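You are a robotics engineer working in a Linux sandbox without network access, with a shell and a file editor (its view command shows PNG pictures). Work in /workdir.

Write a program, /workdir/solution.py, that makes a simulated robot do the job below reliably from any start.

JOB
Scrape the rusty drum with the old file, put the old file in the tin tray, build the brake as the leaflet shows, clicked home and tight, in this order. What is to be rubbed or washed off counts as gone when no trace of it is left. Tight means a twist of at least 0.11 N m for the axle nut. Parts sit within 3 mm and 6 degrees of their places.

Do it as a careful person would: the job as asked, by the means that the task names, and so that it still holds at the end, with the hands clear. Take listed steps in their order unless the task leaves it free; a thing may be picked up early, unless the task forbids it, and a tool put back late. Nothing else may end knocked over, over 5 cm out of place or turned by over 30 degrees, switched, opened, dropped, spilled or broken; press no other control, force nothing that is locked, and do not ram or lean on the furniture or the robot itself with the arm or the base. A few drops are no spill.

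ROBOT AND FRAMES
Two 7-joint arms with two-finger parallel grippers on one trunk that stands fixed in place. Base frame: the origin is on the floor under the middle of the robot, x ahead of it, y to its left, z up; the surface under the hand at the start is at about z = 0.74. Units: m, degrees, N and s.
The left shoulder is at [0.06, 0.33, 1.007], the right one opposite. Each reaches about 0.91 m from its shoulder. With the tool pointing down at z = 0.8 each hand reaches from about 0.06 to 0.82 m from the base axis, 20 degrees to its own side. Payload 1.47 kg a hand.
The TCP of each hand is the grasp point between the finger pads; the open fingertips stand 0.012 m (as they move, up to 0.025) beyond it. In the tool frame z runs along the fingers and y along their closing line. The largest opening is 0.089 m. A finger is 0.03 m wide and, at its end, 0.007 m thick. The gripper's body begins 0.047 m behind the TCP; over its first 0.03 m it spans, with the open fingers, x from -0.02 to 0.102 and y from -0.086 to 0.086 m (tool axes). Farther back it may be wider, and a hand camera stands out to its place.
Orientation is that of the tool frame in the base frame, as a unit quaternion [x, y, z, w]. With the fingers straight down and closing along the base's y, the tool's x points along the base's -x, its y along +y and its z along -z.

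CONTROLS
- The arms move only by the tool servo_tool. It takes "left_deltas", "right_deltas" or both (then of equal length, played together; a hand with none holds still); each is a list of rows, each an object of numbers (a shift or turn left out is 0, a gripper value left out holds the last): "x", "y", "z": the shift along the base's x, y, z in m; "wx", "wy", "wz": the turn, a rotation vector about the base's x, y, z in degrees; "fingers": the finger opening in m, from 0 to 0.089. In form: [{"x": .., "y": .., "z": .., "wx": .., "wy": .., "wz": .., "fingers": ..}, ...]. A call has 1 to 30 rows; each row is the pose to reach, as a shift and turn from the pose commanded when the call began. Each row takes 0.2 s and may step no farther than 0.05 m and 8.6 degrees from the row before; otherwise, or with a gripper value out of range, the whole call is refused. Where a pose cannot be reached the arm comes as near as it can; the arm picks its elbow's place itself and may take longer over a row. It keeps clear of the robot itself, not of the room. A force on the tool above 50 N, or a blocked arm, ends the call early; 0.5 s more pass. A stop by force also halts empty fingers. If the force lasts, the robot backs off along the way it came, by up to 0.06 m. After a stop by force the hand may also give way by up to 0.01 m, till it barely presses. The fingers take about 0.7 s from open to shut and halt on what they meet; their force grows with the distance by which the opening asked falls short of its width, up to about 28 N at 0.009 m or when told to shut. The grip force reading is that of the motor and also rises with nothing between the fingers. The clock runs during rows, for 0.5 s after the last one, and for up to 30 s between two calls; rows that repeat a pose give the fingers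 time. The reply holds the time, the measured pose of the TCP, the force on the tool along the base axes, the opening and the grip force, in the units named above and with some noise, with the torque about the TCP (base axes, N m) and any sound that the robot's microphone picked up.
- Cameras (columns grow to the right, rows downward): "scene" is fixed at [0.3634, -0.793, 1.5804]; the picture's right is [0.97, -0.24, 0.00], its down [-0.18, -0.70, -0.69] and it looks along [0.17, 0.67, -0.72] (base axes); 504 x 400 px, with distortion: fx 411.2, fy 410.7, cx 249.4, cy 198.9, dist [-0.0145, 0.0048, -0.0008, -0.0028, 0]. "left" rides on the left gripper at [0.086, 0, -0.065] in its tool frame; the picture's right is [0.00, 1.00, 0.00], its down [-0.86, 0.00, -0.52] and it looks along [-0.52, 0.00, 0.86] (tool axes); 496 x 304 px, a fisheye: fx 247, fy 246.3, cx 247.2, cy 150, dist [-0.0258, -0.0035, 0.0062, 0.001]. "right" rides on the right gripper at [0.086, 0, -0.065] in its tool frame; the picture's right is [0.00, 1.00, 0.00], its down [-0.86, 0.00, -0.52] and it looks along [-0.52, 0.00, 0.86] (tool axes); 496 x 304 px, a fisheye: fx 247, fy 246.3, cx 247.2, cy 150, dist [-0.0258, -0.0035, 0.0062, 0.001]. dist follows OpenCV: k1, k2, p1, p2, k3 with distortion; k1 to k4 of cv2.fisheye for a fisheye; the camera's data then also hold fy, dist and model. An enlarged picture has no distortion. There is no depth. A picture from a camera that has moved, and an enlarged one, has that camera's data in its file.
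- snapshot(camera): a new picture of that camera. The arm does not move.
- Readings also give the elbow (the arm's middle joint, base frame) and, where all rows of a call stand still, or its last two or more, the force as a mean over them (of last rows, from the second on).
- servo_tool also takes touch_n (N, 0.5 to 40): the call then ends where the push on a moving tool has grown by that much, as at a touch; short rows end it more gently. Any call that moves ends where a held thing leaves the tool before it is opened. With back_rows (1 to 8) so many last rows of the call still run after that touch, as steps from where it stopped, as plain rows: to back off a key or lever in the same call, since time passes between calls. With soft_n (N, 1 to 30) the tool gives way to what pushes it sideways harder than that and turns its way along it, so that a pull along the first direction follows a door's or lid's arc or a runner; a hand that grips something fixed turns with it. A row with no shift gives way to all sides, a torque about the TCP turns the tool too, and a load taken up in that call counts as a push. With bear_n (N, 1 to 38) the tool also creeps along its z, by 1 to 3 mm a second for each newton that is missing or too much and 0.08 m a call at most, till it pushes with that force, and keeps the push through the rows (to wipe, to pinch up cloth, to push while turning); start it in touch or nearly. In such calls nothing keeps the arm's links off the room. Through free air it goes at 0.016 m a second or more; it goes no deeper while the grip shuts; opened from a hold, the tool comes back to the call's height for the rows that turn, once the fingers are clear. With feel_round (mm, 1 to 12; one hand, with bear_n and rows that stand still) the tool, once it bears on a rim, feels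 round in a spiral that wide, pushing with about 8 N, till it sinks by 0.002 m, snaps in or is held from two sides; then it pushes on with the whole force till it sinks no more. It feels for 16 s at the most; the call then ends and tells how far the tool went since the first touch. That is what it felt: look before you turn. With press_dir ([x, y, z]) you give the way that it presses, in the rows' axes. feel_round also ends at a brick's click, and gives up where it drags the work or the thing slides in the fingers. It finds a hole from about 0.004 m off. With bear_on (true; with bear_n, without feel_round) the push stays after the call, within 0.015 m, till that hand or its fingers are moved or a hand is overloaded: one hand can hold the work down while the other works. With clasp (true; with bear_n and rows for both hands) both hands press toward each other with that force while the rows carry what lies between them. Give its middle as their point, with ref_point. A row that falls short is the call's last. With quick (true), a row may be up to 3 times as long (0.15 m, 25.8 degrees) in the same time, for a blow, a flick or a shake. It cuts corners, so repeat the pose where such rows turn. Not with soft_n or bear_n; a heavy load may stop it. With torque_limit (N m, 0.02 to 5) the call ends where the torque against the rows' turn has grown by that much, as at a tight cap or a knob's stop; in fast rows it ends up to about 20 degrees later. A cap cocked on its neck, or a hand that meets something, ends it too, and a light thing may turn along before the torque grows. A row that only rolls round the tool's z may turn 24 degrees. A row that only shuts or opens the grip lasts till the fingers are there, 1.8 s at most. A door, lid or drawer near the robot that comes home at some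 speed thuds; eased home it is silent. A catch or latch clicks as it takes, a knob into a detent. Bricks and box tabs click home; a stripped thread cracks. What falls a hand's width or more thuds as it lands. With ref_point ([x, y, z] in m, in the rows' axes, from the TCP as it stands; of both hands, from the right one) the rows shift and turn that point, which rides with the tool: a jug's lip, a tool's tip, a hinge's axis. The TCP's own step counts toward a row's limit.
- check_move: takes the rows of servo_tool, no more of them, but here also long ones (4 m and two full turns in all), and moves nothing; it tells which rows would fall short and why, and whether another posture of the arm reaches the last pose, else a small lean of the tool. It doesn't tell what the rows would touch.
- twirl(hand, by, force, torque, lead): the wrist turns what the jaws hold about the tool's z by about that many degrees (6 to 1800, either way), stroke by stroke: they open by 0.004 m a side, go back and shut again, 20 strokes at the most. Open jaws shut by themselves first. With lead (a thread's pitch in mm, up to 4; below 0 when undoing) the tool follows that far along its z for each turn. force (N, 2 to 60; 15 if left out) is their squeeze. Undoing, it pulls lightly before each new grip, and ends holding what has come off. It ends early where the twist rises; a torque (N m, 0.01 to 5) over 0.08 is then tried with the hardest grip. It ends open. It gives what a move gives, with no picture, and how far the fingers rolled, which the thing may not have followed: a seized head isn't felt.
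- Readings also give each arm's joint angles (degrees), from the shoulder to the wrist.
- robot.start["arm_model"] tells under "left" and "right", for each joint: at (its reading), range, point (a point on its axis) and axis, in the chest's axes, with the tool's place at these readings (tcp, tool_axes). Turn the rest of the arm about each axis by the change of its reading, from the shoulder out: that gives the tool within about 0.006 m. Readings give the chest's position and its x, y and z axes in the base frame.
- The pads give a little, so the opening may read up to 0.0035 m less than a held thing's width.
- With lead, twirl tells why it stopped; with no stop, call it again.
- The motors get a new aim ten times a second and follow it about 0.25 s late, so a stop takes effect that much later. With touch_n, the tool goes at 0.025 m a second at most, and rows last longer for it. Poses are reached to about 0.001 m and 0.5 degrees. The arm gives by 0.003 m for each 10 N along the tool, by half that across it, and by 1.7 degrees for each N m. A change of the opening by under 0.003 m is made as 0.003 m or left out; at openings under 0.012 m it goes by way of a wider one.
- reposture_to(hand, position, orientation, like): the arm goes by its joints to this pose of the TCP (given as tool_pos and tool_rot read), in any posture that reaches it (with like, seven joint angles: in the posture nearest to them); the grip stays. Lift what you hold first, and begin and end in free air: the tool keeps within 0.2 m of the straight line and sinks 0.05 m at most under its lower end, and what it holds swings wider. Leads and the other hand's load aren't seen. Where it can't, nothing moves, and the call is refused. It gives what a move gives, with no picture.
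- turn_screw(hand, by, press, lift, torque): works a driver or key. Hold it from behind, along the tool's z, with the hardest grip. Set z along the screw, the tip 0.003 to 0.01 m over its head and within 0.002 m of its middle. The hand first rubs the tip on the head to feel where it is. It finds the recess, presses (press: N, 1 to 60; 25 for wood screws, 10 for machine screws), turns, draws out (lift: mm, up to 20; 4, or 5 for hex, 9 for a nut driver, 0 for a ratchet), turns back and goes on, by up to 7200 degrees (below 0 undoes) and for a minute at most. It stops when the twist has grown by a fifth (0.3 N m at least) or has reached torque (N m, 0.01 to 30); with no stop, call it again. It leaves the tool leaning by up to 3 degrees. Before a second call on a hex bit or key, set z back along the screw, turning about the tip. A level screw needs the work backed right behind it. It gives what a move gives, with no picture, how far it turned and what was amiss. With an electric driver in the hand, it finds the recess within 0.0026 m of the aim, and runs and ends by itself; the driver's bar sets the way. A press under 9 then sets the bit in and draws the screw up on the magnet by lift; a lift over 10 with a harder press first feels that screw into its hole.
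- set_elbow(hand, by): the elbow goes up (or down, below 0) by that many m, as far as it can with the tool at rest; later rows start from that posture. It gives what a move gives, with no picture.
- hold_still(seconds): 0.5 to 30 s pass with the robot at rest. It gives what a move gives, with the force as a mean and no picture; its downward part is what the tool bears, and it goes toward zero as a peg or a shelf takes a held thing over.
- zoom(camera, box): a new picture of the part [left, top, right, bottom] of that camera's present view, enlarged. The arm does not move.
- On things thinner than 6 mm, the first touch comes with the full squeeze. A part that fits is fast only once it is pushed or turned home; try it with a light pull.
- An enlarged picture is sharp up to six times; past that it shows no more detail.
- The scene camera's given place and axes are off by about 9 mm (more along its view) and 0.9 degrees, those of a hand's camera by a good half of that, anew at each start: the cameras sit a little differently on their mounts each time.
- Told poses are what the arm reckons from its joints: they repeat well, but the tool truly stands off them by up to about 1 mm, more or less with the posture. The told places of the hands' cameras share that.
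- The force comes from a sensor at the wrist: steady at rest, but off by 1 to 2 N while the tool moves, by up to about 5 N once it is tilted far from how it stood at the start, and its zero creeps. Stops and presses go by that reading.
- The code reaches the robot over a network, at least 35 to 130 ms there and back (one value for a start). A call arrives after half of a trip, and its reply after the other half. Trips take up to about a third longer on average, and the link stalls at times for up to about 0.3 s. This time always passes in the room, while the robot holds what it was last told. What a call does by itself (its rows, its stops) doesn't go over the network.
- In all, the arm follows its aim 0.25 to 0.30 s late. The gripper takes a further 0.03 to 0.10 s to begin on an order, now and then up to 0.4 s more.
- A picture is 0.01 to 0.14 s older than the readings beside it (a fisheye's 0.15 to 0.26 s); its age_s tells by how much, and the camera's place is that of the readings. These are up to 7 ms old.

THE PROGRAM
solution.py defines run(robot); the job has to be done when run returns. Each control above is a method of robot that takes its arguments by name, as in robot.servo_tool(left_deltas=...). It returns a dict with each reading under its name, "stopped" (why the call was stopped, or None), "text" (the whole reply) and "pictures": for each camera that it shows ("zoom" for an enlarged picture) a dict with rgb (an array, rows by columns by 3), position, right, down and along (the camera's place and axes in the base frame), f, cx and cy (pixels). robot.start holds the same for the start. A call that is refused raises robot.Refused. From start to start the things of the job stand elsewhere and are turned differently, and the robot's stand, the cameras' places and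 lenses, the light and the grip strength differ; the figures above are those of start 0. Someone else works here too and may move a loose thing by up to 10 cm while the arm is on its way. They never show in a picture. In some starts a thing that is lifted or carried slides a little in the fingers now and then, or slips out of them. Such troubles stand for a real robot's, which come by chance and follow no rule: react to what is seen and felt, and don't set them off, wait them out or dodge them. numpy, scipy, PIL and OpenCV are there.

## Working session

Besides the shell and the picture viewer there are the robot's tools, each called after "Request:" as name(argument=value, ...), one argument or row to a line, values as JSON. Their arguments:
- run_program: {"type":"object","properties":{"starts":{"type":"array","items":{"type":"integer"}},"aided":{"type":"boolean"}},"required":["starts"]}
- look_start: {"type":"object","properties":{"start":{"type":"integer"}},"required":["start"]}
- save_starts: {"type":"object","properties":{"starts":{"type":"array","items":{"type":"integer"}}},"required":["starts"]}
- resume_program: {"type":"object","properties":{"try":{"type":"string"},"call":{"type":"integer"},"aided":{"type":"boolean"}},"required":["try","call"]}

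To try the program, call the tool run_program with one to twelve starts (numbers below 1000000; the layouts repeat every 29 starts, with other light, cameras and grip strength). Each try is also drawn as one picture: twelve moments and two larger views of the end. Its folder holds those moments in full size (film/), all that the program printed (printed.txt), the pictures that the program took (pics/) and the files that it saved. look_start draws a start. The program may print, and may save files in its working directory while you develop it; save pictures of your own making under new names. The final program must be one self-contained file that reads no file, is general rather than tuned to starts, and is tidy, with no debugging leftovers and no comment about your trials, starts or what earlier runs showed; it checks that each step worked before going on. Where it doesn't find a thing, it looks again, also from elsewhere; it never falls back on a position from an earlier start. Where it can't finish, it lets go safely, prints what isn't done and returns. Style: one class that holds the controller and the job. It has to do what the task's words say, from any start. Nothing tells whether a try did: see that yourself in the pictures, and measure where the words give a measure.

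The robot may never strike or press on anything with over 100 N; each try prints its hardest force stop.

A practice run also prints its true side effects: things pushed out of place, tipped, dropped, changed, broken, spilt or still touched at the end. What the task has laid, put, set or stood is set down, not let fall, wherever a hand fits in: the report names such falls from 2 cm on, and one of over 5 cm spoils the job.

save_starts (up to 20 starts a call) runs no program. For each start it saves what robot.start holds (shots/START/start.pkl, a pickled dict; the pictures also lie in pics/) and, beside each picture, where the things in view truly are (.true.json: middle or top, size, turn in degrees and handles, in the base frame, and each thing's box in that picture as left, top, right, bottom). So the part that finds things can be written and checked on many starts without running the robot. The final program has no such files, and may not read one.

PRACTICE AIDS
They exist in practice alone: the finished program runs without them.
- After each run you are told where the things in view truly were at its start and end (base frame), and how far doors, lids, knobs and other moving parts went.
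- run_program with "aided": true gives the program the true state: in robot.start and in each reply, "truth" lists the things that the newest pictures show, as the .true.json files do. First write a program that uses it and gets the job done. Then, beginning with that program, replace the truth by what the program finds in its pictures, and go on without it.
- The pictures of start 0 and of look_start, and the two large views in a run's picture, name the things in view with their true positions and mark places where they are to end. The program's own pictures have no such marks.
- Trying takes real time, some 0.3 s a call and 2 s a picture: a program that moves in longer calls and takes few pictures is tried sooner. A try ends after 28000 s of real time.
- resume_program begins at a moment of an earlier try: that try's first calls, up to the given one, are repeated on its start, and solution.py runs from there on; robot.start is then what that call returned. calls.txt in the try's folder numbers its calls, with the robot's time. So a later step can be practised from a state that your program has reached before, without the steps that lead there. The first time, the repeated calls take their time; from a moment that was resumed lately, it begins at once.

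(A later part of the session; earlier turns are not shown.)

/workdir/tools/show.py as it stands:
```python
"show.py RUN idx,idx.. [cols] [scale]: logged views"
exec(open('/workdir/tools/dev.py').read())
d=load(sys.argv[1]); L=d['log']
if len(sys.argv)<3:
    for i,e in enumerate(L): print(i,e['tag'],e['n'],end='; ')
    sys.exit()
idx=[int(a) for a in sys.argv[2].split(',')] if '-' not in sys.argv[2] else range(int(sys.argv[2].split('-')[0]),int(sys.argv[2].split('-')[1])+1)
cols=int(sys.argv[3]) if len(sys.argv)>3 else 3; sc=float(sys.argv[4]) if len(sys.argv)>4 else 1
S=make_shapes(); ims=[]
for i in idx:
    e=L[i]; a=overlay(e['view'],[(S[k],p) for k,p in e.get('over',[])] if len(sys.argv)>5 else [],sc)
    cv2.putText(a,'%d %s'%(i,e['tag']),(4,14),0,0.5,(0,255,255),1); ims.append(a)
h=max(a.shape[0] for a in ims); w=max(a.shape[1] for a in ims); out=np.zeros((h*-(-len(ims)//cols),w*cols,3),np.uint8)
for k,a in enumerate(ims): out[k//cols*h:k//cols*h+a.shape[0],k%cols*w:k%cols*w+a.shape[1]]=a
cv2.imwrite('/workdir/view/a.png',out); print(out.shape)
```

```bash
cd /workdir && cat src/50_robot.py
```

```text
class Trouble(Exception):
    """A step did not work."""


class Surprise(Trouble):
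    """Things are not as they were thought to be."""


class BrakeJob:
    """Controller for both arms, and the job."""

    def __init__(self, robot):
        self.robot, self.state = robot, robot.start
        chest = frame(self.state["chest axes"][2], self.state["chest axes"][0],
                      1000 * np.array(self.state["chest position"]))
        self.arm = {hand: make_arm(robot.start["arm_model"][hand], chest) for hand in ("left", "right")}
        self.lens = {hand: robot.start["pictures"][hand] for hand in self.arm}
        self.mount = dict.fromkeys(self.arm, MOUNT)
        self.load = dict.fromkeys(self.arm)
        self.shapes = make_shapes()
        self.grasps = cache(lambda kind: make_grasps(kind, self.shapes[kind]))
        self.bias = {hand: np.zeros(3) for hand in self.arm}
        self.aim = {hand: self.tool(hand) for hand in self.arm}
        self.things, self.plate, self.board, self.table = [], None, None, 740.0
        self.clicks, self.rusty, self.perches = 0, list(SECTORS), []

    # ------------------------------------------------------------ readings

    def tool(self, hand):
        pose = shift(1000 * np.array(self.state[hand + "_tool_pos"]) + self.bias[hand])
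        pose[:3, :3] = Rotation.from_quat(self.state[hand + "_tool_rot"]).as_matrix()
        return pose

    def width(self, hand):
        return 1000 * self.state[hand + "_grip_width"]

    def force(self, hand):
        return np.array(self.state[hand + "_contact_force"])

    def joints(self, hand):
        return np.array(self.state[hand + "_joint angles"])

    def call(self, control, **arguments):
        """Runs a control that gives readings; tells why it stopped, if it did."""
        self.state = getattr(self.robot, control)(**arguments)
        stopped, sounds = self.state["stopped"], self.state["text"].partition("heard:")[2].partition("\n")[0]
        self.clicks += "snap" in sounds or "click" in sounds
        if stopped and "left the tool" in stopped:
            raise Surprise("a thing slipped out of the fingers")
        return stopped

    def rest(self, seconds=0.5):
        self.call("hold_still", seconds=seconds)

    # ------------------------------------------------------------ moving

    def follow(self, paths, opening=None, **options):
        """Plays a list of poses for each hand in paths, going on from the poses last aimed at."""
        length = max(map(len, paths.values()))
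        for first in range(0, length, 30):
            rows = {}
            for hand, path in paths.items():
                aim, rows[hand + "_deltas"] = self.aim[hand], []
                for pose in path[first:first + 30]:
                    row = dict(zip(("x", "y", "z", "wx", "wy", "wz"),
                                   np.r_[(pose - aim)[:3, 3] / 1000, twist(aim, pose)].tolist()))
                    rows[hand + "_deltas"].append(row if opening is None else dict(row, fingers=opening / 1000))
                    self.aim[hand] = pose
            stopped = self.call("servo_tool", **rows, **options)
            if stopped or "bear_n" in options:
                self.aim.update({hand: self.tool(hand) for hand in paths})
            if stopped:
                return stopped
        return None

    def move(self, hand, goal, step=45, opening=None, **options):
        """Straight move of a free hand, measured from where it truly stands."""
        self.aim[hand] = self.tool(hand)
        return self.follow({hand: between(self.aim[hand], goal, step) + [goal]}, opening, **options)

    def align(self, hand, goal, step=30):
        """Straight move that is repeated till the hand stands exactly."""
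        for _ in range(3):
            if self.move(hand, goal, step, **({"touch_n": 12} if step < 10 else {})):
                raise Surprise("the hand met something on its way")
            if norm((self.tool(hand) - goal)[:3, 3]) < 0.3 and norm(twist(self.tool(hand), goal)) < 0.3:
                return

    def rise(self, hand, height, step=20):
        return self.follow({hand: between(self.aim[hand], lifted(self.aim[hand], height), step)})

    def fingers(self, hand, opening):
        return self.follow({hand: [self.aim[hand]]}, opening)

    def sink(self, hand):
        """The way to aim so as to push straight down: it leans toward the shoulder, since the arm gives away from it."""
        return unit(0.23 * unit((self.arm[hand]["shoulder"] - self.tool(hand)[:3, 3]) * [1, 1, 0]) - Z)

    def press(self, hand, force, seconds=1.6, upright=False, **options):
        """Pushes down with this force; what has far to sink is pushed upright."""
        return self.follow({hand: [self.aim[hand]] * round(seconds / 0.2)}, bear_n=force,
                           press_dir=(-Z if upright else self.sink(hand)).tolist(), **options)

    def unload(self, hand, free):
        """Gives way till the hand feels what it felt in free air."""
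        for _ in range(3):
            if norm(push := self.force(hand) - free) < 2:
                return
            self.follow({hand: [shift(push * [0.12, 0.12, 0] - 0.33 * push[2] * self.sink(hand)) @ self.aim[hand]] * 3})

    def ground(self, points):
        """Height of the table, or of the parts board, under each point."""
        height = np.full(points.shape[:-1], self.table)
        if self.board is not None:
            height[(np.abs(apply(inv(self.board), points)[..., :2]) < BOARD[:2] / 2).all(-1)] += BOARD[2]
        return height

    def obstacles(self, *but):
        """Surface points of all that is known to stand about."""
        for hand, thing in self.load.items():
            if thing is not None:
                thing["pose"] = self.tool(hand) @ thing["held"]
        return np.vstack([apply(thing["pose"], self.shapes[thing["kind"]]["skin"]) for thing in self.things
                          if not any(thing is other for other in but)])

    def surroundings(self, hand):
        """All that this hand and its load have to keep clear of."""
        other = OTHER[hand]
        return np.vstack([self.obstacles(self.load[hand]), apply(self.tool(other), hand_frame(round(self.width(other))))])

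    def room(self, tool, boxes, points, limit=16, grace=0):
        """Free distance round boxes that ride with the tool."""
        corners = apply(tool, corners_of(boxes))
        points = points[points[:, 2] > corners[:, 2].min() - limit]
        return min((corners[:, 2] - self.ground(corners)).min() + grace,
                   box_distance(boxes, apply(inv(tool), points), limit))

    def above(self, tool, boxes):
        """Height of the boxes' lowest corner over the table."""
        return apply(tool, corners_of(boxes))[:, 2].min() - self.table

    def burden(self, hand):
        """The hand's load as boxes."""
        thing = self.load[hand]
        if thing is None:
            return np.zeros((0, 2, 3))
        skin = apply(thing["held"], self.shapes[thing["kind"]]["skin"])
        slices = np.array_split(skin[np.argsort(skin[:, np.ptp(skin, axis=0).argmax()])], 6)
        return np.array([[piece.min(0), piece.max(0)] for piece in slices])

    def bulk(self, hand):
        """The hand and its load as boxes."""
        return np.concatenate([hand_boxes(round(self.width(hand))), self.burden(hand)])

    def easiest(self, hand, paths, costs, boxes, points, margin=1.2):
        """Those of the paths (rows of tool poses) that are free and in reach, as (cost, index), the easiest first."""
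        arm, paths = self.arm[hand], np.array(paths)
        costs = costs + strain(arm, paths).max(1)
        costs[(np.abs(np.diff(wrist_turn(arm, paths))) > 150).any(1)] = np.inf
        for i in np.argsort(costs)[:np.isfinite(costs).sum()]:
            if all(self.room(tool, boxes, points, margin + 1) > margin for tool in paths[i]) \
                    and all(posture(arm, tool) is not None for tool in paths[i]):
                yield costs[i], i

    def choose(self, what, *arguments):
        """Index of the easiest path."""
        for _, index in self.easiest(*arguments):
            return index
        raise Trouble("there is no way to " + what)

    def raised(self, hand, pose, level, free):
        """A pose at least this high, with a free way to the given one, and its joint angles."""
        rise, inward = max(level - pose[2, 3], 0), unit((self.arm[hand]["shoulder"] - pose[:3, 3]) * [1, 1, 0])
        back = pose[:3, 2] * [1, 1, 0] * rise / min(pose[2, 2], -0.5)
        for aside in (0 * X, 25 * inward, back, 50 * inward, 90 * inward, -50 * inward, -100 * inward)[:7 if rise else 1]:
            above = shift(aside + rise * Z) @ pose
            if (joints := posture(self.arm[hand], above, 6)) is not None and free(between(pose, above, 8)):
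                return above, joints
        return None, None

    def swing(self, hand, pose, joints):
        """Goes by the joints to a pose, in about this posture."""
        stopped = self.call("reposture_to", hand=hand, position=((pose[:3, 3] - self.bias[hand]) / 1000).tolist(),
                            orientation=Rotation.from_matrix(pose[:3, :3]).as_quat().tolist(), like=joints.tolist())
        self.aim[hand] = self.tool(hand)
        if stopped:
            raise Surprise("the hand was stopped on its way")

    def travel(self, hand, goal, detour=True):
        """Takes the hand to the goal: straight up, by its joints through free air, and straight down."""
        arm, start, boxes, points = self.arm[hand], self.tool(hand), self.bulk(hand), self.surroundings(hand)
        tight = min(self.room(pose, boxes, points) for pose in (start, goal))
        tight -= max(1, tight / 3)

        def free(poses):
            return all(self.room(pose, boxes, points) > tight for pose in poses)

        def airy(pose):
            return self.room(pose, boxes, points, MARGIN + 1) > MARGIN and self.above(pose, boxes) > HEADROOM - 5

        if norm(twist(start, goal)) < 12 and norm((goal - start)[:2, 3]) < 15 and free(between(start, goal, 8, 3)):
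            return self.align(hand, goal, 45)
        for tight, level in grid(np.unique([tight, min(tight, 0.7)])[::-1], self.table + LEVELS):
            up, begin = (start, self.joints(hand)) if start[2, 3] >= level else self.raised(hand, start, level, free)
            down, end = self.raised(hand, goal, level, free)
            if up is None or down is None:
                continue
            steps = np.linspace(begin, end, 3 + int(np.abs(end - begin) @ [4, 4, 2, 3, 2, 2, 1] / 6))
            if not all(airy(forward(arm, joints)[0]) for joints in steps):
                continue
            if up is not start and self.move(hand, up):
                raise Surprise("the hand was stopped as it rose")
            try:
                for joints in halts(arm, begin, end)[:-1]:
                    self.swing(hand, forward(arm, joints)[0], joints)
                self.swing(hand, down, end)
            except self.robot.Refused:
                start = self.tool(hand)
                continue
            if level > goal[2, 3] and self.move(hand, goal, 30):
                raise Surprise("the hand was stopped as it came down")
            return None
        if not detour:
            raise Trouble("there is no free way for the " + hand + " hand")
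        self.park(hand)
        return self.travel(hand, goal, False)

    def park(self, hand):
        side = np.sign(self.arm[hand]["shoulder"][1])
        home = placed(downward(20 * side), self.arm[hand]["shoulder"] + (280, 150 * side, 60))
        if norm((self.tool(hand) - home)[:3, 3]) > 20:
            self.travel(hand, home, False)

    # ------------------------------------------------------------ looking

    def picture(self, hand, centre, radius):
        """An enlarged view, from where the hand stands, of the ball with this centre and radius."""
        self.rest()
        lens, tool = self.lens[hand], self.tool(hand)
        ray = apply(inv(tool @ self.mount[hand]), centre)
        middle = np.radians(angle(ray, Z)) * lens["f"] * unit(ray[:2]) + (lens["cx"], lens["cy"])
        half = np.clip(lens["f"] * np.arctan(radius / norm(ray)), 30, 140)
        middle = np.clip(middle, half, np.array(lens["rgb"].shape[1::-1]) - half)
        shot = self.robot.zoom(camera=hand, box=np.r_[middle - half, middle + half].tolist())["pictures"]["zoom"]
        return dict(rgb=shot["rgb"], pose=tool @ self.mount[hand], f=shot["f"], c=np.array([shot["cx"], shot["cy"]]),
                    tool=tool, fingers=hand_boxes(round(self.width(hand)))[:8], hand=hand)

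    def viewpoints(self, hand, centre, distance, radius, count, apart, clear):
        """Hand poses from which the camera sees a place from sides that lie so many degrees apart.

        The line of sight to a small place stays this clear of higher things.
        """
        arm, points, boxes = self.arm[hand], self.surroundings(hand), self.bulk(hand)
        spot = MOUNT[:3, 3] + distance * turn(-np.clip(55 * radius / distance, 17, 30) * Y)[:3, 2]
        outward = heading(centre - arm["shoulder"])
        tools = np.array([placed(downward(outward + yaw, pitch, roll), centre) @ shift(-spot) for yaw, pitch, roll
                          in grid(np.arange(-135, 136, 45), (-12, 2, 17, 32, 47, 60), (-22, 0, 22))])
        eyes = unit(tools[:, :3] @ MOUNT[:, 3] - centre)
        cost = 0.5 * strain(arm, tools) + (angle(eyes, Z) / (0.8 * apart)) ** 2
        if radius < 90:
            aside = points[(points[:, 2] > centre[2] + 25) & (norm(points - centre) < distance)] - centre
            gaps = np.array([norm(np.cross(aside, eye)).min(initial=18) for eye in eyes])
            cost += np.where(gaps < clear, np.inf, 2 * (18 - gaps))
        chosen, last = [], self.tool(hand)
        while len(chosen) < count:
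            order = cost + np.array([norm(twist(last, tool)) for tool in tools]) / 250
            for i in np.argsort(order)[:np.isfinite(order).sum()]:
                if self.above(tools[i], boxes) > HEADROOM and self.room(tools[i], boxes, points, MARGIN + 4) > MARGIN + 3 \
                        and posture(arm, tools[i]) is not None:
                    break
                cost[i] = np.inf
            else:
                break
            chosen.append(last := tools[i])
            alike = np.maximum(1 - angle(eyes, eyes[i]) / apart, 0)
            cost += np.where(alike > 0.7, np.inf, 12 * alike ** 2)
        return chosen

    def views(self, centre, radius, count=2, apart=48, hand=None):
        """Views of the ball with this centre and radius, by the given hand or else by the nearer one."""
        hand = hand or min(self.arm, key=lambda side: norm(self.arm[side]["shoulder"] - centre) + 60 * (side == "right"))
        self.park(OTHER[hand])
        if radius > 90 and self.load[hand] is None and self.width(hand) < WIDE - 3:
            self.fingers(hand, WIDE)
        found, distance = [], np.interp(radius, (70, 115, 250), (165, 250, 440))
        distance = max(distance, 2 * self.burden(hand)[..., 2].max(initial=0))
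        for farther, clear in (1, 9), (1.3, 9), (1.7, 9), (1, 0), (1.3, 0), (1.6, 0), (2, 0):
            if len(tools := self.viewpoints(hand, centre, farther * distance, radius, count, apart, clear)) == count:
                break
        for tool in tools:
            self.travel(hand, tool)
            found.append(self.picture(hand, centre, radius))
        return found

    def screened(self, views, thing):
        """The views, each knowing which other things may hide this one."""
        centre, radius = self.ball(thing)
        screens = [(self.shapes[other["kind"]], other["pose"]) for other in self.things
                   if other["kind"] != "board" and not any(other is one for one in (thing, *self.load.values()))
                   and norm(self.ball(other)[0] - centre) < self.ball(other)[1] + radius + 30]
        loads = {hand: self.burden(hand)[:0 if load is thing else None] for hand, load in self.load.items()}
        return [dict(view, screens=screens, fingers=np.concatenate([view["fingers"], loads[view["hand"]]])) for view in views]

    def ball(self, thing):
        """Centre and radius of a ball round the thing."""
        shape = self.shapes[thing["kind"]]
        return apply(thing["pose"], shape["middle"]), shape["size"]

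    def glance(self, hand, thing, limits, axes=np.eye(4), span=3, swings=(0, 0, 0)):
        """One look at a thing from where the hand stands: its pose and support, which is None if too little shows.

        It is sought within the span, and within the swings about the axes;
        limits tell how far off it is likely to be along and about these axes.
        """
        shape, pose, (centre, radius) = self.shapes[thing["kind"]], thing["pose"], self.ball(thing)
        (view,) = self.screened([self.picture(hand, centre, min(radius, 100) + 9 + span)], thing)
        shown = showing(shape, pose, view)
        if len(shown) < 20:
            return pose, None
        slack = max(1, span / 9)
        shifts = grid(*(spaced(-span, span, slack) if limit > 0.45 else [0] for limit in limits[:3])) @ axes[:3, :3].T
        spins = grid(*(np.unique(spaced(-swing, swing, 150 / radius)) for swing in swings)) @ axes[:3, :3].T
        start = search(shape, [turn(spin, axes[:3, 3]) @ pose for spin in spins], shifts, [view], slack, 1, shown)[0]
        axes = placed(axes, centre)
        step = settle(lambda s: [(view, carried(nudged(axes, s) @ inv(axes) @ pose, shown))],
                      np.r_[apply(inv(axes) @ start, shape["middle"]), twist(pose, start) @ axes[:3, :3]], limits,
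                      (2, 1.3, 0.9, 0.6, 0.35, 0.2))
        pose = nudged(axes, step) @ inv(axes) @ pose
        return pose, support(view, carried(pose, shown)).mean()
```

```bash
cd /workdir && ls runs/043_start5 runs/043_start5/film; tail -5 runs/043_start5/calls.txt | cut -c1-400; tail -8 runs/043_start5/printed.txt | cut -c1-300; grep -h -B3 -A1 'heard: snap' runs/04[03]_start*/detail.txt | grep -A1 'heard' | grep '^ \.' | awk '{print $NF, $(NF-1), $(NF-2)}' | sed 's/w[0-9.]*//' | sort | uniq -c | sort -rn | head -20
```

```text
runs/043_start5:
calls.txt
detail.txt
film
film.png
log.pkl
pics
printed.txt
solution.py

runs/043_start5/film:
00_0s.png
01_54s.png
02_132s.png
03_222s.png
04_346s.png
05_539s.png
06_832s.png
07_1025s.png
08_1260s.png
09_1549s.png
10_2007s.png
11_2418s.png
1315 2412.1 s servo_tool
1316 2413.2 s servo_tool
1317 2414.4 s servo_tool
1318 2415.5 s servo_tool
1319 2417.6 s reposture_to
Looking again: the shoe does not go in
Done.
['== CHECKPOINT 18cap call 1288 t2371'] .#1319 t2418 repos r [ 339.7 -480.2 1067.3] F [1.1 0.7 0. ] M [-9 18 -1] w56.0 g0 n0
     36 20} {'bear_n': n8
     26 30} {'bear_n': n8
      8 14} {'bear_n': n8
      1 n1 g0 
      1 3} {'touch_n': n2
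```

View /workdir/runs/043_start5/film.png

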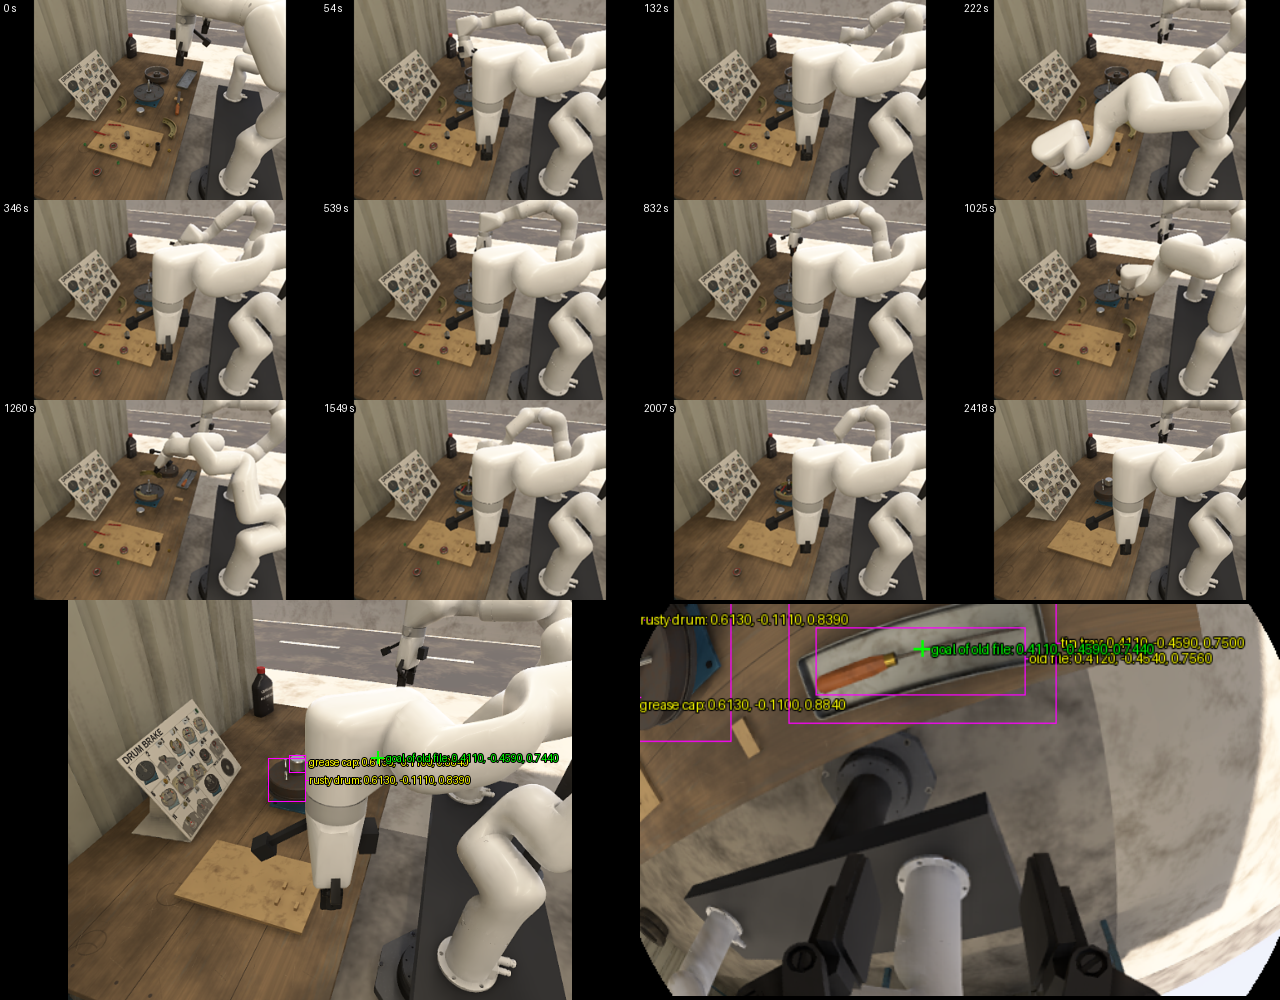

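```bash
cd /workdir && awk '/CHECKPOINT 11retainer/{f=1} f' runs/043_start9/detail.txt | grep -v '^ \.\|posture off' | head -90 | cut -c1-160
```

```text
== CHECKPOINT 11retainer call 907 t1539
   [142] glance retainer [ 0.1  0.3 -0.1] [-0.  0.  0.] q 0.97
#919 t1554 picked retainer lean 0 left [678.1 503.5 807.9] F [-0.1  0.5 -0.3] w 16.1
   [143] held retainer [-0.4 -0.3  0.2] [ 0.  -0.6  0. ] q 0.91
#929 t1565   touch left off [0.1 0.1 0.9] [ 0.1 -0.3  0.1] F [0.  0.6 0.7] w 16.1
#930 t1567   press 6 {'upright': np.False_} left off [0.3 0.1 0.8] [ 0.  -0.7  0.1] F [-0.8  0.9  6.5] w 16.1
#931 t1569   press 14  left off [0.3 0.1 0.6] [-0.1 -1.   0.1] F [-2.9  1.5 15.1] w 16.1
#934 t1573   unloaded left off [-0.   0.2  0.9] [ 0.  -0.7  0.1] F [0.3 0.5 3.9] w 16.1
   [144] glance retainer [0.1 0.3 0.7] [-0.   0.3  0. ] q 0.98
#947 t1587   press 8  left off [ 0.5 -0.2  0.3] [0. 0. 0.] F [-0.9  1.   8.9] w 0.0
   #948 servo: heard: snap
#948 t1589   press 20  left off [-0.1 -0.  -0.7] [0. 0. 0.] F [-3.2  1.6 20.9] w 0.0
   poked retainer True
== CHECKPOINT 12retainer call 952 t1593
   [145] glance retainer [-0.7 -0.1  0.1] [-0. -0. -0.] q 0.95
#964 t1608 picked retainer lean 0 left [587.7 347.4 796.6] F [ 0.2  0.7 -0.5] w 14.7
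   [146] held retainer [-0.3 -0.1 -0.7] [0.1 0.2 0. ] q 0.94
#974 t1621   touch left off [ 0.1  0.1 -1.2] [-0.1 -0.  -0.1] F [-0.2  0.9  2.8] w 14.7
#975 t1623   press 6 {'upright': np.False_} left off [ 0.4 -0.  -1.2] [-0.1 -0.1 -0.1] F [-1.1  0.9  6.4] w 14.7
#976 t1625   press 14  left off [ 0.3 -0.  -1.2] [-0.2 -0.6  0. ] F [-2.3  2.3 15.6] w 14.7
#979 t1628   unloaded left off [ 0.6 -0.  -1.2] [-0.1 -0.1 -0.1] F [-0.2  0.5  4.1] w 14.7
   [147] glance retainer [ 0.7 -0.3 -0.9] [-0.1 -0.2  0. ] q 0.97
#992 t1643   press 8  left off [-0.5  0.2 -1.4] [0. 0. 0.] F [-2.6  2.6  9.6] w 0.0
#993 t1645   press 20  left off [-0.7  0.3 -1.4] [0. 0. 0.] F [-4.7  3.7 21.9] w 0.0
#994 t1647   press 30  left off [-0.9  0.6 -1.4] [0. 0. 0.] F [-6.6  4.1 32.4] w 0.0
   poked retainer False
Looking again: the retainer is not home
#1050 t1712 surveyed
   [162] glance retainer [-0.5 -0.3  0. ] [-0. -0. -0.] q 0.97
#1063 t1736 picked retainer lean 0 left [663.2  22.3 887.2] F [ 0.   0.7 -0.3] w 14.7
   [163] held retainer [ 0.  -0.2 -0.2] [ 0.1 -0.2  0. ] q 0.95
#1080 t1754 set down left [526.3 237.1 835.4] F [ 0.1  0.7 -0.1] w 25.3
   [166] glance retainer [ 0.1 -0.   0. ] [0. 0. 0.] q 0.96
#1092 t1770 picked retainer lean 0 left [563.8 250.9 796.4] F [ 0.1  0.8 -0.1] w 14.7
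   [167] held retainer [ 0.1 -0.2 -0.5] [-0.1  0.2  0. ] q 0.95
#1102 t1782   touch left off [ 0.4 -0.2 -1. ] [-0.1 -0.   0.1] F [-0.1  0.8  0.7] w 14.7
#1103 t1784   press 6 {'upright': np.False_} left off [ 0.6 -0.2 -1. ] [-0.2 -0.2  0.1] F [-1.6  1.   6.4] w 14.7
#1104 t1786   press 14  left off [ 0.4 -0.1 -1.1] [-0.4 -0.5  0.1] F [-3.9  2.6 15.6] w 14.7
#1107 t1790   unloaded left off [ 0.6 -0.1 -1. ] [-0.3 -0.2  0.1] F [-0.1  0.3  3.6] w 14.7
   [168] glance retainer [ 0.1 -0.6 -0.8] [-0. -0. -0.] q 0.97
#1118 t1802   press 8  left off [ 0.3  0.3 -1.3] [0. 0. 0.] F [-0.1  1.   7.7] w 0.0
#1119 t1804   press 20  left off [ 0.   0.4 -1.4] [0. 0. 0.] F [-1.2  1.6 21.1] w 0.0
#1120 t1806   press 30  left off [-0.1  0.4 -1.5] [0. 0. 0.] F [-4.4  3.9 31.8] w 0.0
   poked retainer False
Looking again: the retainer is not home
   [183] examine retainer False [743.9 120.9 803.7] tilt 0
   [185] examine retainer False [641.9 130.8 803.7] tilt 0
   [187] examine retainer False [659.9 136.8 803.7] tilt 0
   [189] examine retainer False [ 532.3 -287.3  743.7] tilt 0
#1211 t1927 surveyed
#1219 t1941   press 8  left off [ 0.2 -0.  -1.4] [0. 0. 0.] F [-1.   1.5  8.5] w 0.0
#1220 t1943   press 20  left off [-0.1  0.1 -1.5] [0. 0. 0.] F [-1.4  1.9 21.1] w 0.0
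#1221 t1945   press 30  left off [-0.1  0.1 -1.6] [0. 0. 0.] F [-2.4  2.4 31.1] w 0.0
   poked retainer False
Looking again: the retainer is not home
#1276 t2008 surveyed
   [207] glance retainer [-0.4 -0.3 -0.1] [ 0. -0. -0.] q 0.96
#1289 t2032 picked retainer lean 0 left [662.7  21.8 888.2] F [0.  0.7 0.1] w 15.2
   [208] held retainer [ 0.1 -0.3 -0.2] [-0.1 -0.  -0. ] q 0.97
#1306 t2052 set down left [526.4 237.1 835.4] F [-0.2  0.5  0.3] w 25.3
   [211] glance retainer [-0.2 -0.2  0.1] [ 0.  0. -0.] q 0.95
#1318 t2068 picked retainer lean 0 left [564.3 250.4 797.9] F [0.  0.7 0.1] w 15.6
   [212] held retainer [ 0.6 -0.2 -0.5] [0.1 0.  0. ] q 0.89
#1328 t2079   touch left off [-0.5 -0.2 -1.3] [-0.  -0.   0.3] F [-0.3  0.7  1. ] w 15.2
#1329 t2082   press 6 {'upright': np.False_} left off [-0.4 -0.2 -1.4] [-0.2 -0.5  0.3] F [0.  0.9 6.1] w 15.2
#1330 t2084   press 14  left off [-0.3 -0.1 -1.5] [-0.5 -0.9  0.3] F [-0.7  1.1 14.6] w 14.7
#1333 t2087   unloaded left off [-0.2 -0.2 -1.4] [-0.2 -0.5  0.3] F [0.3 0.7 4.8] w 14.7
   [213] glance retainer [ 0.1 -0.3 -0.7] [-0.  -0.1 -0. ] q 0.96
#1346 t2101   press 8  left off [-0.4  0.9 -1.7] [0. 0. 0.] F [-2.8  2.3  9.2] w 0.0
#1347 t2103   press 20  left off [-0.6  1.1 -1.8] [0. 0. 0.] F [-4.9  3.4 22.1] w 0.0
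#1348 t2105   press 30  left off [-0.8  1.2 -1.8] [0. 0. 0.] F [-5.   4.1 32.2] w 0.0
   poked retainer False
Looking again: the retainer is not home
#1403 t2169 surveyed
   [228] glance retainer [-0.5 -0.2  0. ] [-0. -0. -0.] q 0.97
#1416 t2194 picked retainer lean 0 left [662.8  21.7 888.5] F [-0.2  0.6  0.3] w 15.2
   [229] held retainer [ 0.5 -0.2 -0.1] [ 0.  -0.1  0. ] q 0.96
#1433 t2212 set down left [526.9 237.4 836.1] F [-0.3  0.7  0.3] w 25.3
   [232] glance retainer [-0.2 -0.2  0.1] [-0.  0. -0.] q 0.94
#1445 t2228 picked retainer lean 0 left [563.6 250.9 797.8] F [0.  0.8 0.2] w 14.7
   [233] held retainer [-0.  -0.2 -0.4] [ 0.  -0.1  0. ] q 0.95
#1455 t2240   touch left off [-0.1  0.5 -1.2] [-0.5 -0.1  0. ] F [0.  0.9 0.8] w 14.7
#1456 t2242   press 6 {'upright': np.False_} left off [-0.1  0.4 -1.3] [-0.5 -0.4  0. ] F [-0.7  1.6  7.3] w 14.7
#1457 t2244   press 14  left off [-0.   0.4 -1.4] [-0.9 -0.9  0. ] F [-0.6  1.  14.7] w 14.7
#1460 t2248   unloaded left off [ 0.2  0.3 -1.3] [-0.6 -0.5  0. ] F [0.  0.9 5. ] w 14.7
   [234] glance retainer [-0.1 -0.1 -1. ] [-0.  -0.2 -0. ] q 0.96
#1473 t2262   press 8  left off [ 0.1 -0.4 -1.5] [0. 0. 0.] F [-0.6  1.7  8.3] w 0.0
#1474 t2264   press 20  left off [-0.2 -0.3 -1.6] [0. 0. 0.] F [-3.5  2.9 20.7] w 0.0
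#1475 t2266   press 30  left off [-0.5 -0.2 -1.7] [0. 0. 0.] F [-4.3  3.6 32.1] w 0.0
   poked retainer False
```

```bash
cd /workdir && grep -B8 -A12 'heard: snap' runs/04[03]_start*/detail.txt | grep -B9 -A11 "touch_n': 3}" | grep -A14 -B8 'heard' | head -0; for f in runs/04[03]_start*/detail.txt; do n=$(grep -A1 -n 'heard: snap' $f | grep "touch_n" | cut -d- -f1); if [ -n "$n" ]; then echo $f $n; sed -n "$((n-6)),$((n+10))p" $f | cut -c1-150; fi; done; cat src/40_hand.py | sed -n '/^STEPS/,/^LEVELS/p'; grep -n 'STEPS\|SNAPS\|^ROUND' src/*.py | head
```

```text
runs/043_start6/detail.txt 776
 .#1025 t1771 repos l [473.7  38.6 955.5] F [0.6 0.  1.5] M [-2 12 -1] w0.0 g23 n0 
 .#1026 t1773 servo l [472.8  39.5 860.5] F [0.5 0.1 1.2] M [-4  9  0] w0.0 g22 n5 
 .#1027 t1774 servo l [474.   38.3 861.4] F [0.5 0.1 1.6] M [-3  9  0] w0.0 g22 n2 
 .#1028 t1775 servo l [473.9  38.3 861.5] F [0.6 0.1 1.6] M [-3 10  1] w0.0 g22 n2 
 .#1029 t1776 servo l [473.3  38.8 861.3] F [0.7 0.1 1.4] M [-3 13  0] w0.0 g22 n2 
   #1030 servo: heard: snap
 .#1030 t1777 servo l [473.5  39.  851.2] F [0.7 0.4 2. ] M [-2 13  0] w0.0 g22 n2 {'touch_n': 3}
 .#1031 t1778 servo l [473.5  38.9 851.1] F [-0.5  1.3  5.6] M [ 0 17  0] w0.0 g23 n4 {'bear_n': 4}
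 .#1032 t1783 servo l [392.7  39.1 840.5] F [0.7 0.1 1.5] M [-4 12  1] w0.0 g23 n20 {'bear_n': 4}
 .#1033 t1784 servo l [392.9  39.1 885.8] F [0.7 0.2 1.3] M [-6 12  0] w0.0 g23 n3 
 .#1034 t1786 repos l [359.8  68.4 897.4] F [ 0.9 -0.1  1.1] M [ 3 19 -3] w0.0 g23 n0 
 .#1037 t1789 repos l [370.1  61.8 903.9] F [ 0.8 -0.3  1.1] M [ 6 19 -1] w0.0 g22 n0 
   [191] examine spring False [393.5  38.7 819.4] tilt 0
Looking again: the spring is not where it was drawn
 .#1041 t1798 servo l [370.3  62.2 903. ] F [ 0.9 -0.2  1.2] M [ 5 21 -1] w12.7 g0 n1 
 .#1042 t1799 servo r [ 339.6 -480.  1066.8] F [ 0.  -0.6 -0.1] M [10 -2 -2] w88.7 g0 n1 
 .#1043 t1800 servo l [370.3  62.2 903. ] F [ 1.  -0.3  1.2] M [ 5 22 -1] w88.7 g0 n1 
STEPS = [("cylinder", shift(66, 0, 16.3), 10),
         ("shoe", turn(90 * Z), 30), ("shoe", turn(-90 * Z), 30),
         ("spring", shift(40, 0, 21), 13), ("spring", shift(-40, 0, 21), 13),
         ("coil", shift(0, 69, 23.5), 25), ("coil", shift(0, -69, 23.5), 25),
         ("retainer", shift(0, 69, 35.3), 10), ("retainer", shift(0, -69, 35.3), 10),
         ("bearing", shift(0, 0, 18), 86), ("spacer", shift(0, 0, 44), 74),
         ("drum", shift(0, 0, 3), 0),
         ("bearing", shift(0, 0, 70.2), 34), ("nut", shift(0, 0, 82), 22), ("cap", shift(0, 0, 82), 34)]

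SNAPS = ("cylinder", "spring", "retainer", "cap")

# The bench in the axes of the plate, which is bolted to it: its top, and the places that are looked over.
BENCH = np.array([(-284, -640), (400, 742)])
TILES = [(-130, 130), (-130, 450), (160, 470), (160, 200), (50, -280), (-170, -250)]
src/40_hand.py:284:STEPS = [("cylinder", shift(66, 0, 16.3), 10),
src/40_hand.py:293:SNAPS = ("cylinder", "spring", "retainer", "cap")
src/70_brake.py:15:        tool, enough = goal @ inv(thing["held"]), 3 if thing["kind"] in SNAPS else 1.8
src/70_brake.py:36:        if seated and thing["kind"] in SNAPS:
src/70_brake.py:100:        thing.update(pose=goal, doubtful=False, snapped=self.clicks > clicks and kind in SNAPS)
src/70_brake.py:118:        if home and kind in SNAPS and not thing.get("snapped"):
src/70_brake.py:162:                  ("fitting the " + kind, self.mount_part, kind, place, height) for kind, place, height in STEPS]
```

```bash
cd /workdir && awk '/CHECKPOINT 4cyl/{f=1} /CHECKPOINT 11retainer/{f=0} f' runs/043_start9/detail.txt | grep -v '^ \.\|posture off' | cut -c1-140; /usr/bin/env python3 tools/show.py 043_start9 138,141,143,144,146,147 3 0.8
```

```text
== CHECKPOINT 4cylinder call 559 t1047
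   [111] glance cylinder [-0.8  0.4 -0. ] [ 0. -0. -0.] q 0.86
#572 t1071 picked cylinder lean 61 left [618.1 553.5 811.2] F [ 0.7  0.3 -1.1] w 53.9
   [112] held cylinder [ 0.2 -0.2  0.1] [ 0.   0.1 -0.1] q 0.85
#589 t1093 set down left [462.8 170.3 838.1] F [-0.1  0.2 -0.3] w 63.1
   [115] glance cylinder [-0.7  0.1  0.1] [-0.  -0.  -0.2] q 0.89
#601 t1116 picked cylinder lean 10 left [483.1 119.5 800.6] F [ 0.   0.3 -1. ] w 53.9
   [116] held cylinder [ 0.1 -0.2  0.2] [ 0.  -2.4 -0.1] q 0.86
#611 t1127   touch left off [-0.   0.7  1.2] [-0.2  0.2 -0.3] F [ 0.8 -0.1 -1.2] w 53.9
#612 t1130   press 6 {'upright': np.False_} left off [0.5 0.5 1.1] [-0.2 -0.3 -0.3] F [-0.1  0.3  4.5] w 53.9
#613 t1132   press 14  left off [0.5 0.4 0.8] [-0.4 -1.  -0.3] F [-0.3  0.6 13.5] w 53.9
#616 t1135   unloaded left off [0.7 0.5 1. ] [-0.2 -0.4 -0.3] F [-0.1  0.3  3.4] w 53.9
   [117] glance cylinder [0.3 0.3 0.5] [ 0.2 -0.1 -0.2] q 0.83
#629 t1150   press 8  left off [-3.2  1.5  0.6] [0. 0. 0.] F [-1.7  0.8  8.7] w 0.0
   #630 servo: heard: snap
#630 t1153   press 20  left off [-3.7  1.6 -0.8] [0. 0. 0.] F [-4.8  1.6 21.4] w 0.0
   poked cylinder True
== CHECKPOINT 5shoe call 634 t1158
   [118] glance shoe [-0.5  0.1  0. ] [-0. -0. -0.] q 0.62
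#646 t1182 picked shoe lean 0 left [563.  302.3 813.4] F [-0.1  0.3 -1.6] w 7.3
   [119] held shoe [-0.1 -0.3  0. ] [-0.1 -0.4 -0.2] q 0.58
#656 t1194   touch left off [ 0.2  0.1 -0.9] [-0.1  0.3 -0.1] F [ 0.   0.4 -1.6] w 7.3
#657 t1197   press 6 {'upright': np.False_} left off [ 0.2  0.  -0.9] [-0.2  0.2 -0.1] F [1.2 0.3 4.2] w 7.3
#660 t1200   unloaded left off [ 0.4 -0.1 -0.9] [-0.1  0.3 -0.1] F [0.4 0.1 0.7] w 7.3
   [120] glance shoe [ 0.5 -0.  -0.7] [ 0.1  0.1 -0.1] q 0.65
== CHECKPOINT 6shoe call 664 t1203
   [121] glance shoe [ 0.3  0.1 -0. ] [ 0.  -0.   0.1] q 0.79
#676 t1218 picked shoe lean 20 left [828.2 289.8 816.2] F [ 0.  -0.1 -2.2] w 6.8
   [122] held shoe [ 0.1 -0.4  1. ] [-0.1 -0.3  0.2] q 0.78
#693 t1239 set down left [555.6 255.9 877.1] F [-0.1  0.4 -0.1] w 88.9
   [125] glance shoe [0.  0.8 0. ] [ 0.  -0.  -0.1] q 0.69
#704 t1257 picked shoe lean 0 left [492.4 233.  812.8] F [ 0.   0.3 -1.5] w 7.3
   [126] held shoe [-0.  -0.1 -0.3] [-0.   0.5  0. ] q 0.65
#714 t1269   touch left off [-0.5  0.2 -0.9] [-0.1 -0.1  0.1] F [ 0.2  0.4 -1.3] w 7.3
#715 t1271   press 6 {'upright': np.False_} left off [-0.3  0.2 -1. ] [-0.1 -0.1  0.3] F [1.4 0.1 4.1] w 7.3
#718 t1275   unloaded left off [-0.3  0.4 -1. ] [-0.1 -0.1  0.3] F [0.1 0.6 0.7] w 7.3
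   [127] glance shoe [ 0.3  0.5 -0.7] [ 0.  -0.1  0.4] q 0.73
== CHECKPOINT 7spring call 722 t1278
   [128] glance spring [-0.3 -0.1 -0. ] [0. 0. 0.] q 0.87
#734 t1305 picked spring lean 3 left [441.  589.6 796.6] F [ 0.1  0.3 -0.2] w 10.3
   [129] held spring [-0.3 -0.3  0.1] [0.  0.2 0. ] q 0.77
#749 t1326 taken over right [518.7 -78.5 991.7] F [-0.1  0.1  0.5] w 10.3
   [130] held spring [-0.1  0.4 -0. ] [-0.2  0.5  0.1] q 0.83
#758 t1338   touch right off [ 0.  -0.1  2.1] [ 0.2 -0.1 -0.3] F [-0.2 -0.2  0.4] w 9.9
#759 t1340   press 6 {'upright': np.False_} right off [ 0.  -0.1  1.9] [ 0.5 -0.3 -0.3] F [-0.5 -0.4  6.1] w 9.9
#760 t1342   press 14  right off [ 0.1 -0.1  0.8] [ 1.  -0.7 -0.2] F [-1.7 -1.3 14.5] w 9.9
#763 t1346   unloaded right off [ 0.  -0.   1.5] [ 0.4 -0.4 -0.3] F [-0.1  0.   5.4] w 9.9
   [131] glance spring [0.1 0.  0. ] [ 0.   0.2 -0.1] q 0.8
#778 t1368   press 8  left off [-0.9  0.1  1.9] [0. 0. 0.] F [-0.9  0.1  9.3] w 0.0
#779 t1370   press 20  left off [-1.1  0.   1.6] [0. 0. 0.] F [-2.8  1.  20.9] w 0.0
   #780 servo: heard: snap
#780 t1372   press 30  left off [-1.8  0.   0.6] [0. 0. 0.] F [-7.   2.7 32.6] w 0.0
   poked spring True
== CHECKPOINT 8spring call 784 t1377
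   [132] glance spring [ 0.1 -0.3  0. ] [ 0.  -0.   0.1] q 0.82
#796 t1395 picked spring lean 8 left [748.2 411.4 809.8] F [ 0.4  0.6 -0.5] w 10.3
   [133] held spring [-0.1 -0.  -0. ] [ 0.  -0.6 -0.3] q 0.89
#813 t1418 taken over right [490.1  43.1 985.4] F [-0.7 -0.1  0.7] w 9.9
   [134] held spring [ 0.   0.2 -0.1] [-0.1  0.2  0.2] q 0.83
#822 t1429   touch right off [0.2 0.1 1.5] [ 0.1 -0.3  0.2] F [-1.2 -0.5  1. ] w 9.9
#823 t1431   press 6 {'upright': np.False_} right off [0.2 0.  1.4] [ 0.2 -0.4  0.2] F [-1.  -0.3  5.7] w 9.9
#824 t1433   press 14  right off [0.1 0.  1.1] [ 0.6 -0.8  0.3] F [-2.1 -1.6 14.6] w 9.9
#827 t1436   unloaded right off [0.  0.1 1.3] [ 0.5 -0.7  0.4] F [-1.1 -0.6  5.2] w 9.9
   [135] glance spring [-0.1  0.  -0. ] [-0.   0.2  0.5] q 0.8
#841 t1455   press 8  left off [-0.1 -1.3  1.8] [0. 0. 0.] F [0.1 0.9 8.4] w 0.0
#842 t1457   press 20  left off [ 0.1 -1.2  1.6] [0. 0. 0.] F [-4.1  2.6 21.5] w 0.0
   #843 servo: heard: snap
#843 t1459   press 30  left off [-0.5 -0.7  0.4] [0. 0. 0.] F [-5.7  3.5 33.1] w 0.0
   poked spring True
== CHECKPOINT 9coil call 847 t1463
   [136] glance coil [ 0.3 -0.2 -0. ] [-0.  0. -0.] q 0.73
#859 t1482 picked coil lean 0 left [651.4 340.6 799.1] F [ 0.2  0.6 -0.2] w 13.2
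   [137] held coil [-0.5 -0.1 -0.2] [-0.  3.  0.] q 0.73
#869 t1494   touch left off [-0.   0.3  1. ] [ 0.1 -0.1  0. ] F [0.  0.8 0.7] w 13.2
#870 t1496   press 6 {'upright': np.False_} left off [-0.   0.2  1. ] [-0.  -0.4  0. ] F [-0.2  0.8  5.4] w 13.2
#873 t1500   unloaded left off [-0.2  0.7  1. ] [ 0.1 -0.1  0. ] F [-0.1  0.6  2.3] w 13.2
   [138] glance coil [-0.2  0.3  0.3] [-0.  -0.1  0. ] q 0.79
== CHECKPOINT 10coil call 877 t1503
   [139] glance coil [ 0.4 -0.6 -0. ] [-0.  0. -0.] q 0.84
#889 t1518 picked coil lean 0 left [698.7 603.4 797.9] F [ 0.3  0.6 -0.4] w 13.2
   [140] held coil [-0.2 -0.3 -0.3] [-0.1 -0.1  0. ] q 0.84
#899 t1530   touch left off [ 0.2  0.3 -0.7] [-0.   0.1 -0.1] F [-0.1  0.6  0.7] w 13.2
#900 t1532   press 6 {'upright': np.False_} left off [ 0.3  0.3 -0.7] [-0.3 -0.2 -0.1] F [-0.8  1.   5.8] w 13.2
#903 t1536   unloaded left off [ 0.3  0.4 -0.7] [-0.   0.1 -0.1] F [-0.4  0.6  2.6] w 13.2
   [141] glance coil [ 0.1 -0.3  0.3] [-0. -0. -0.] q 0.83
(794, 1191, 3)
```

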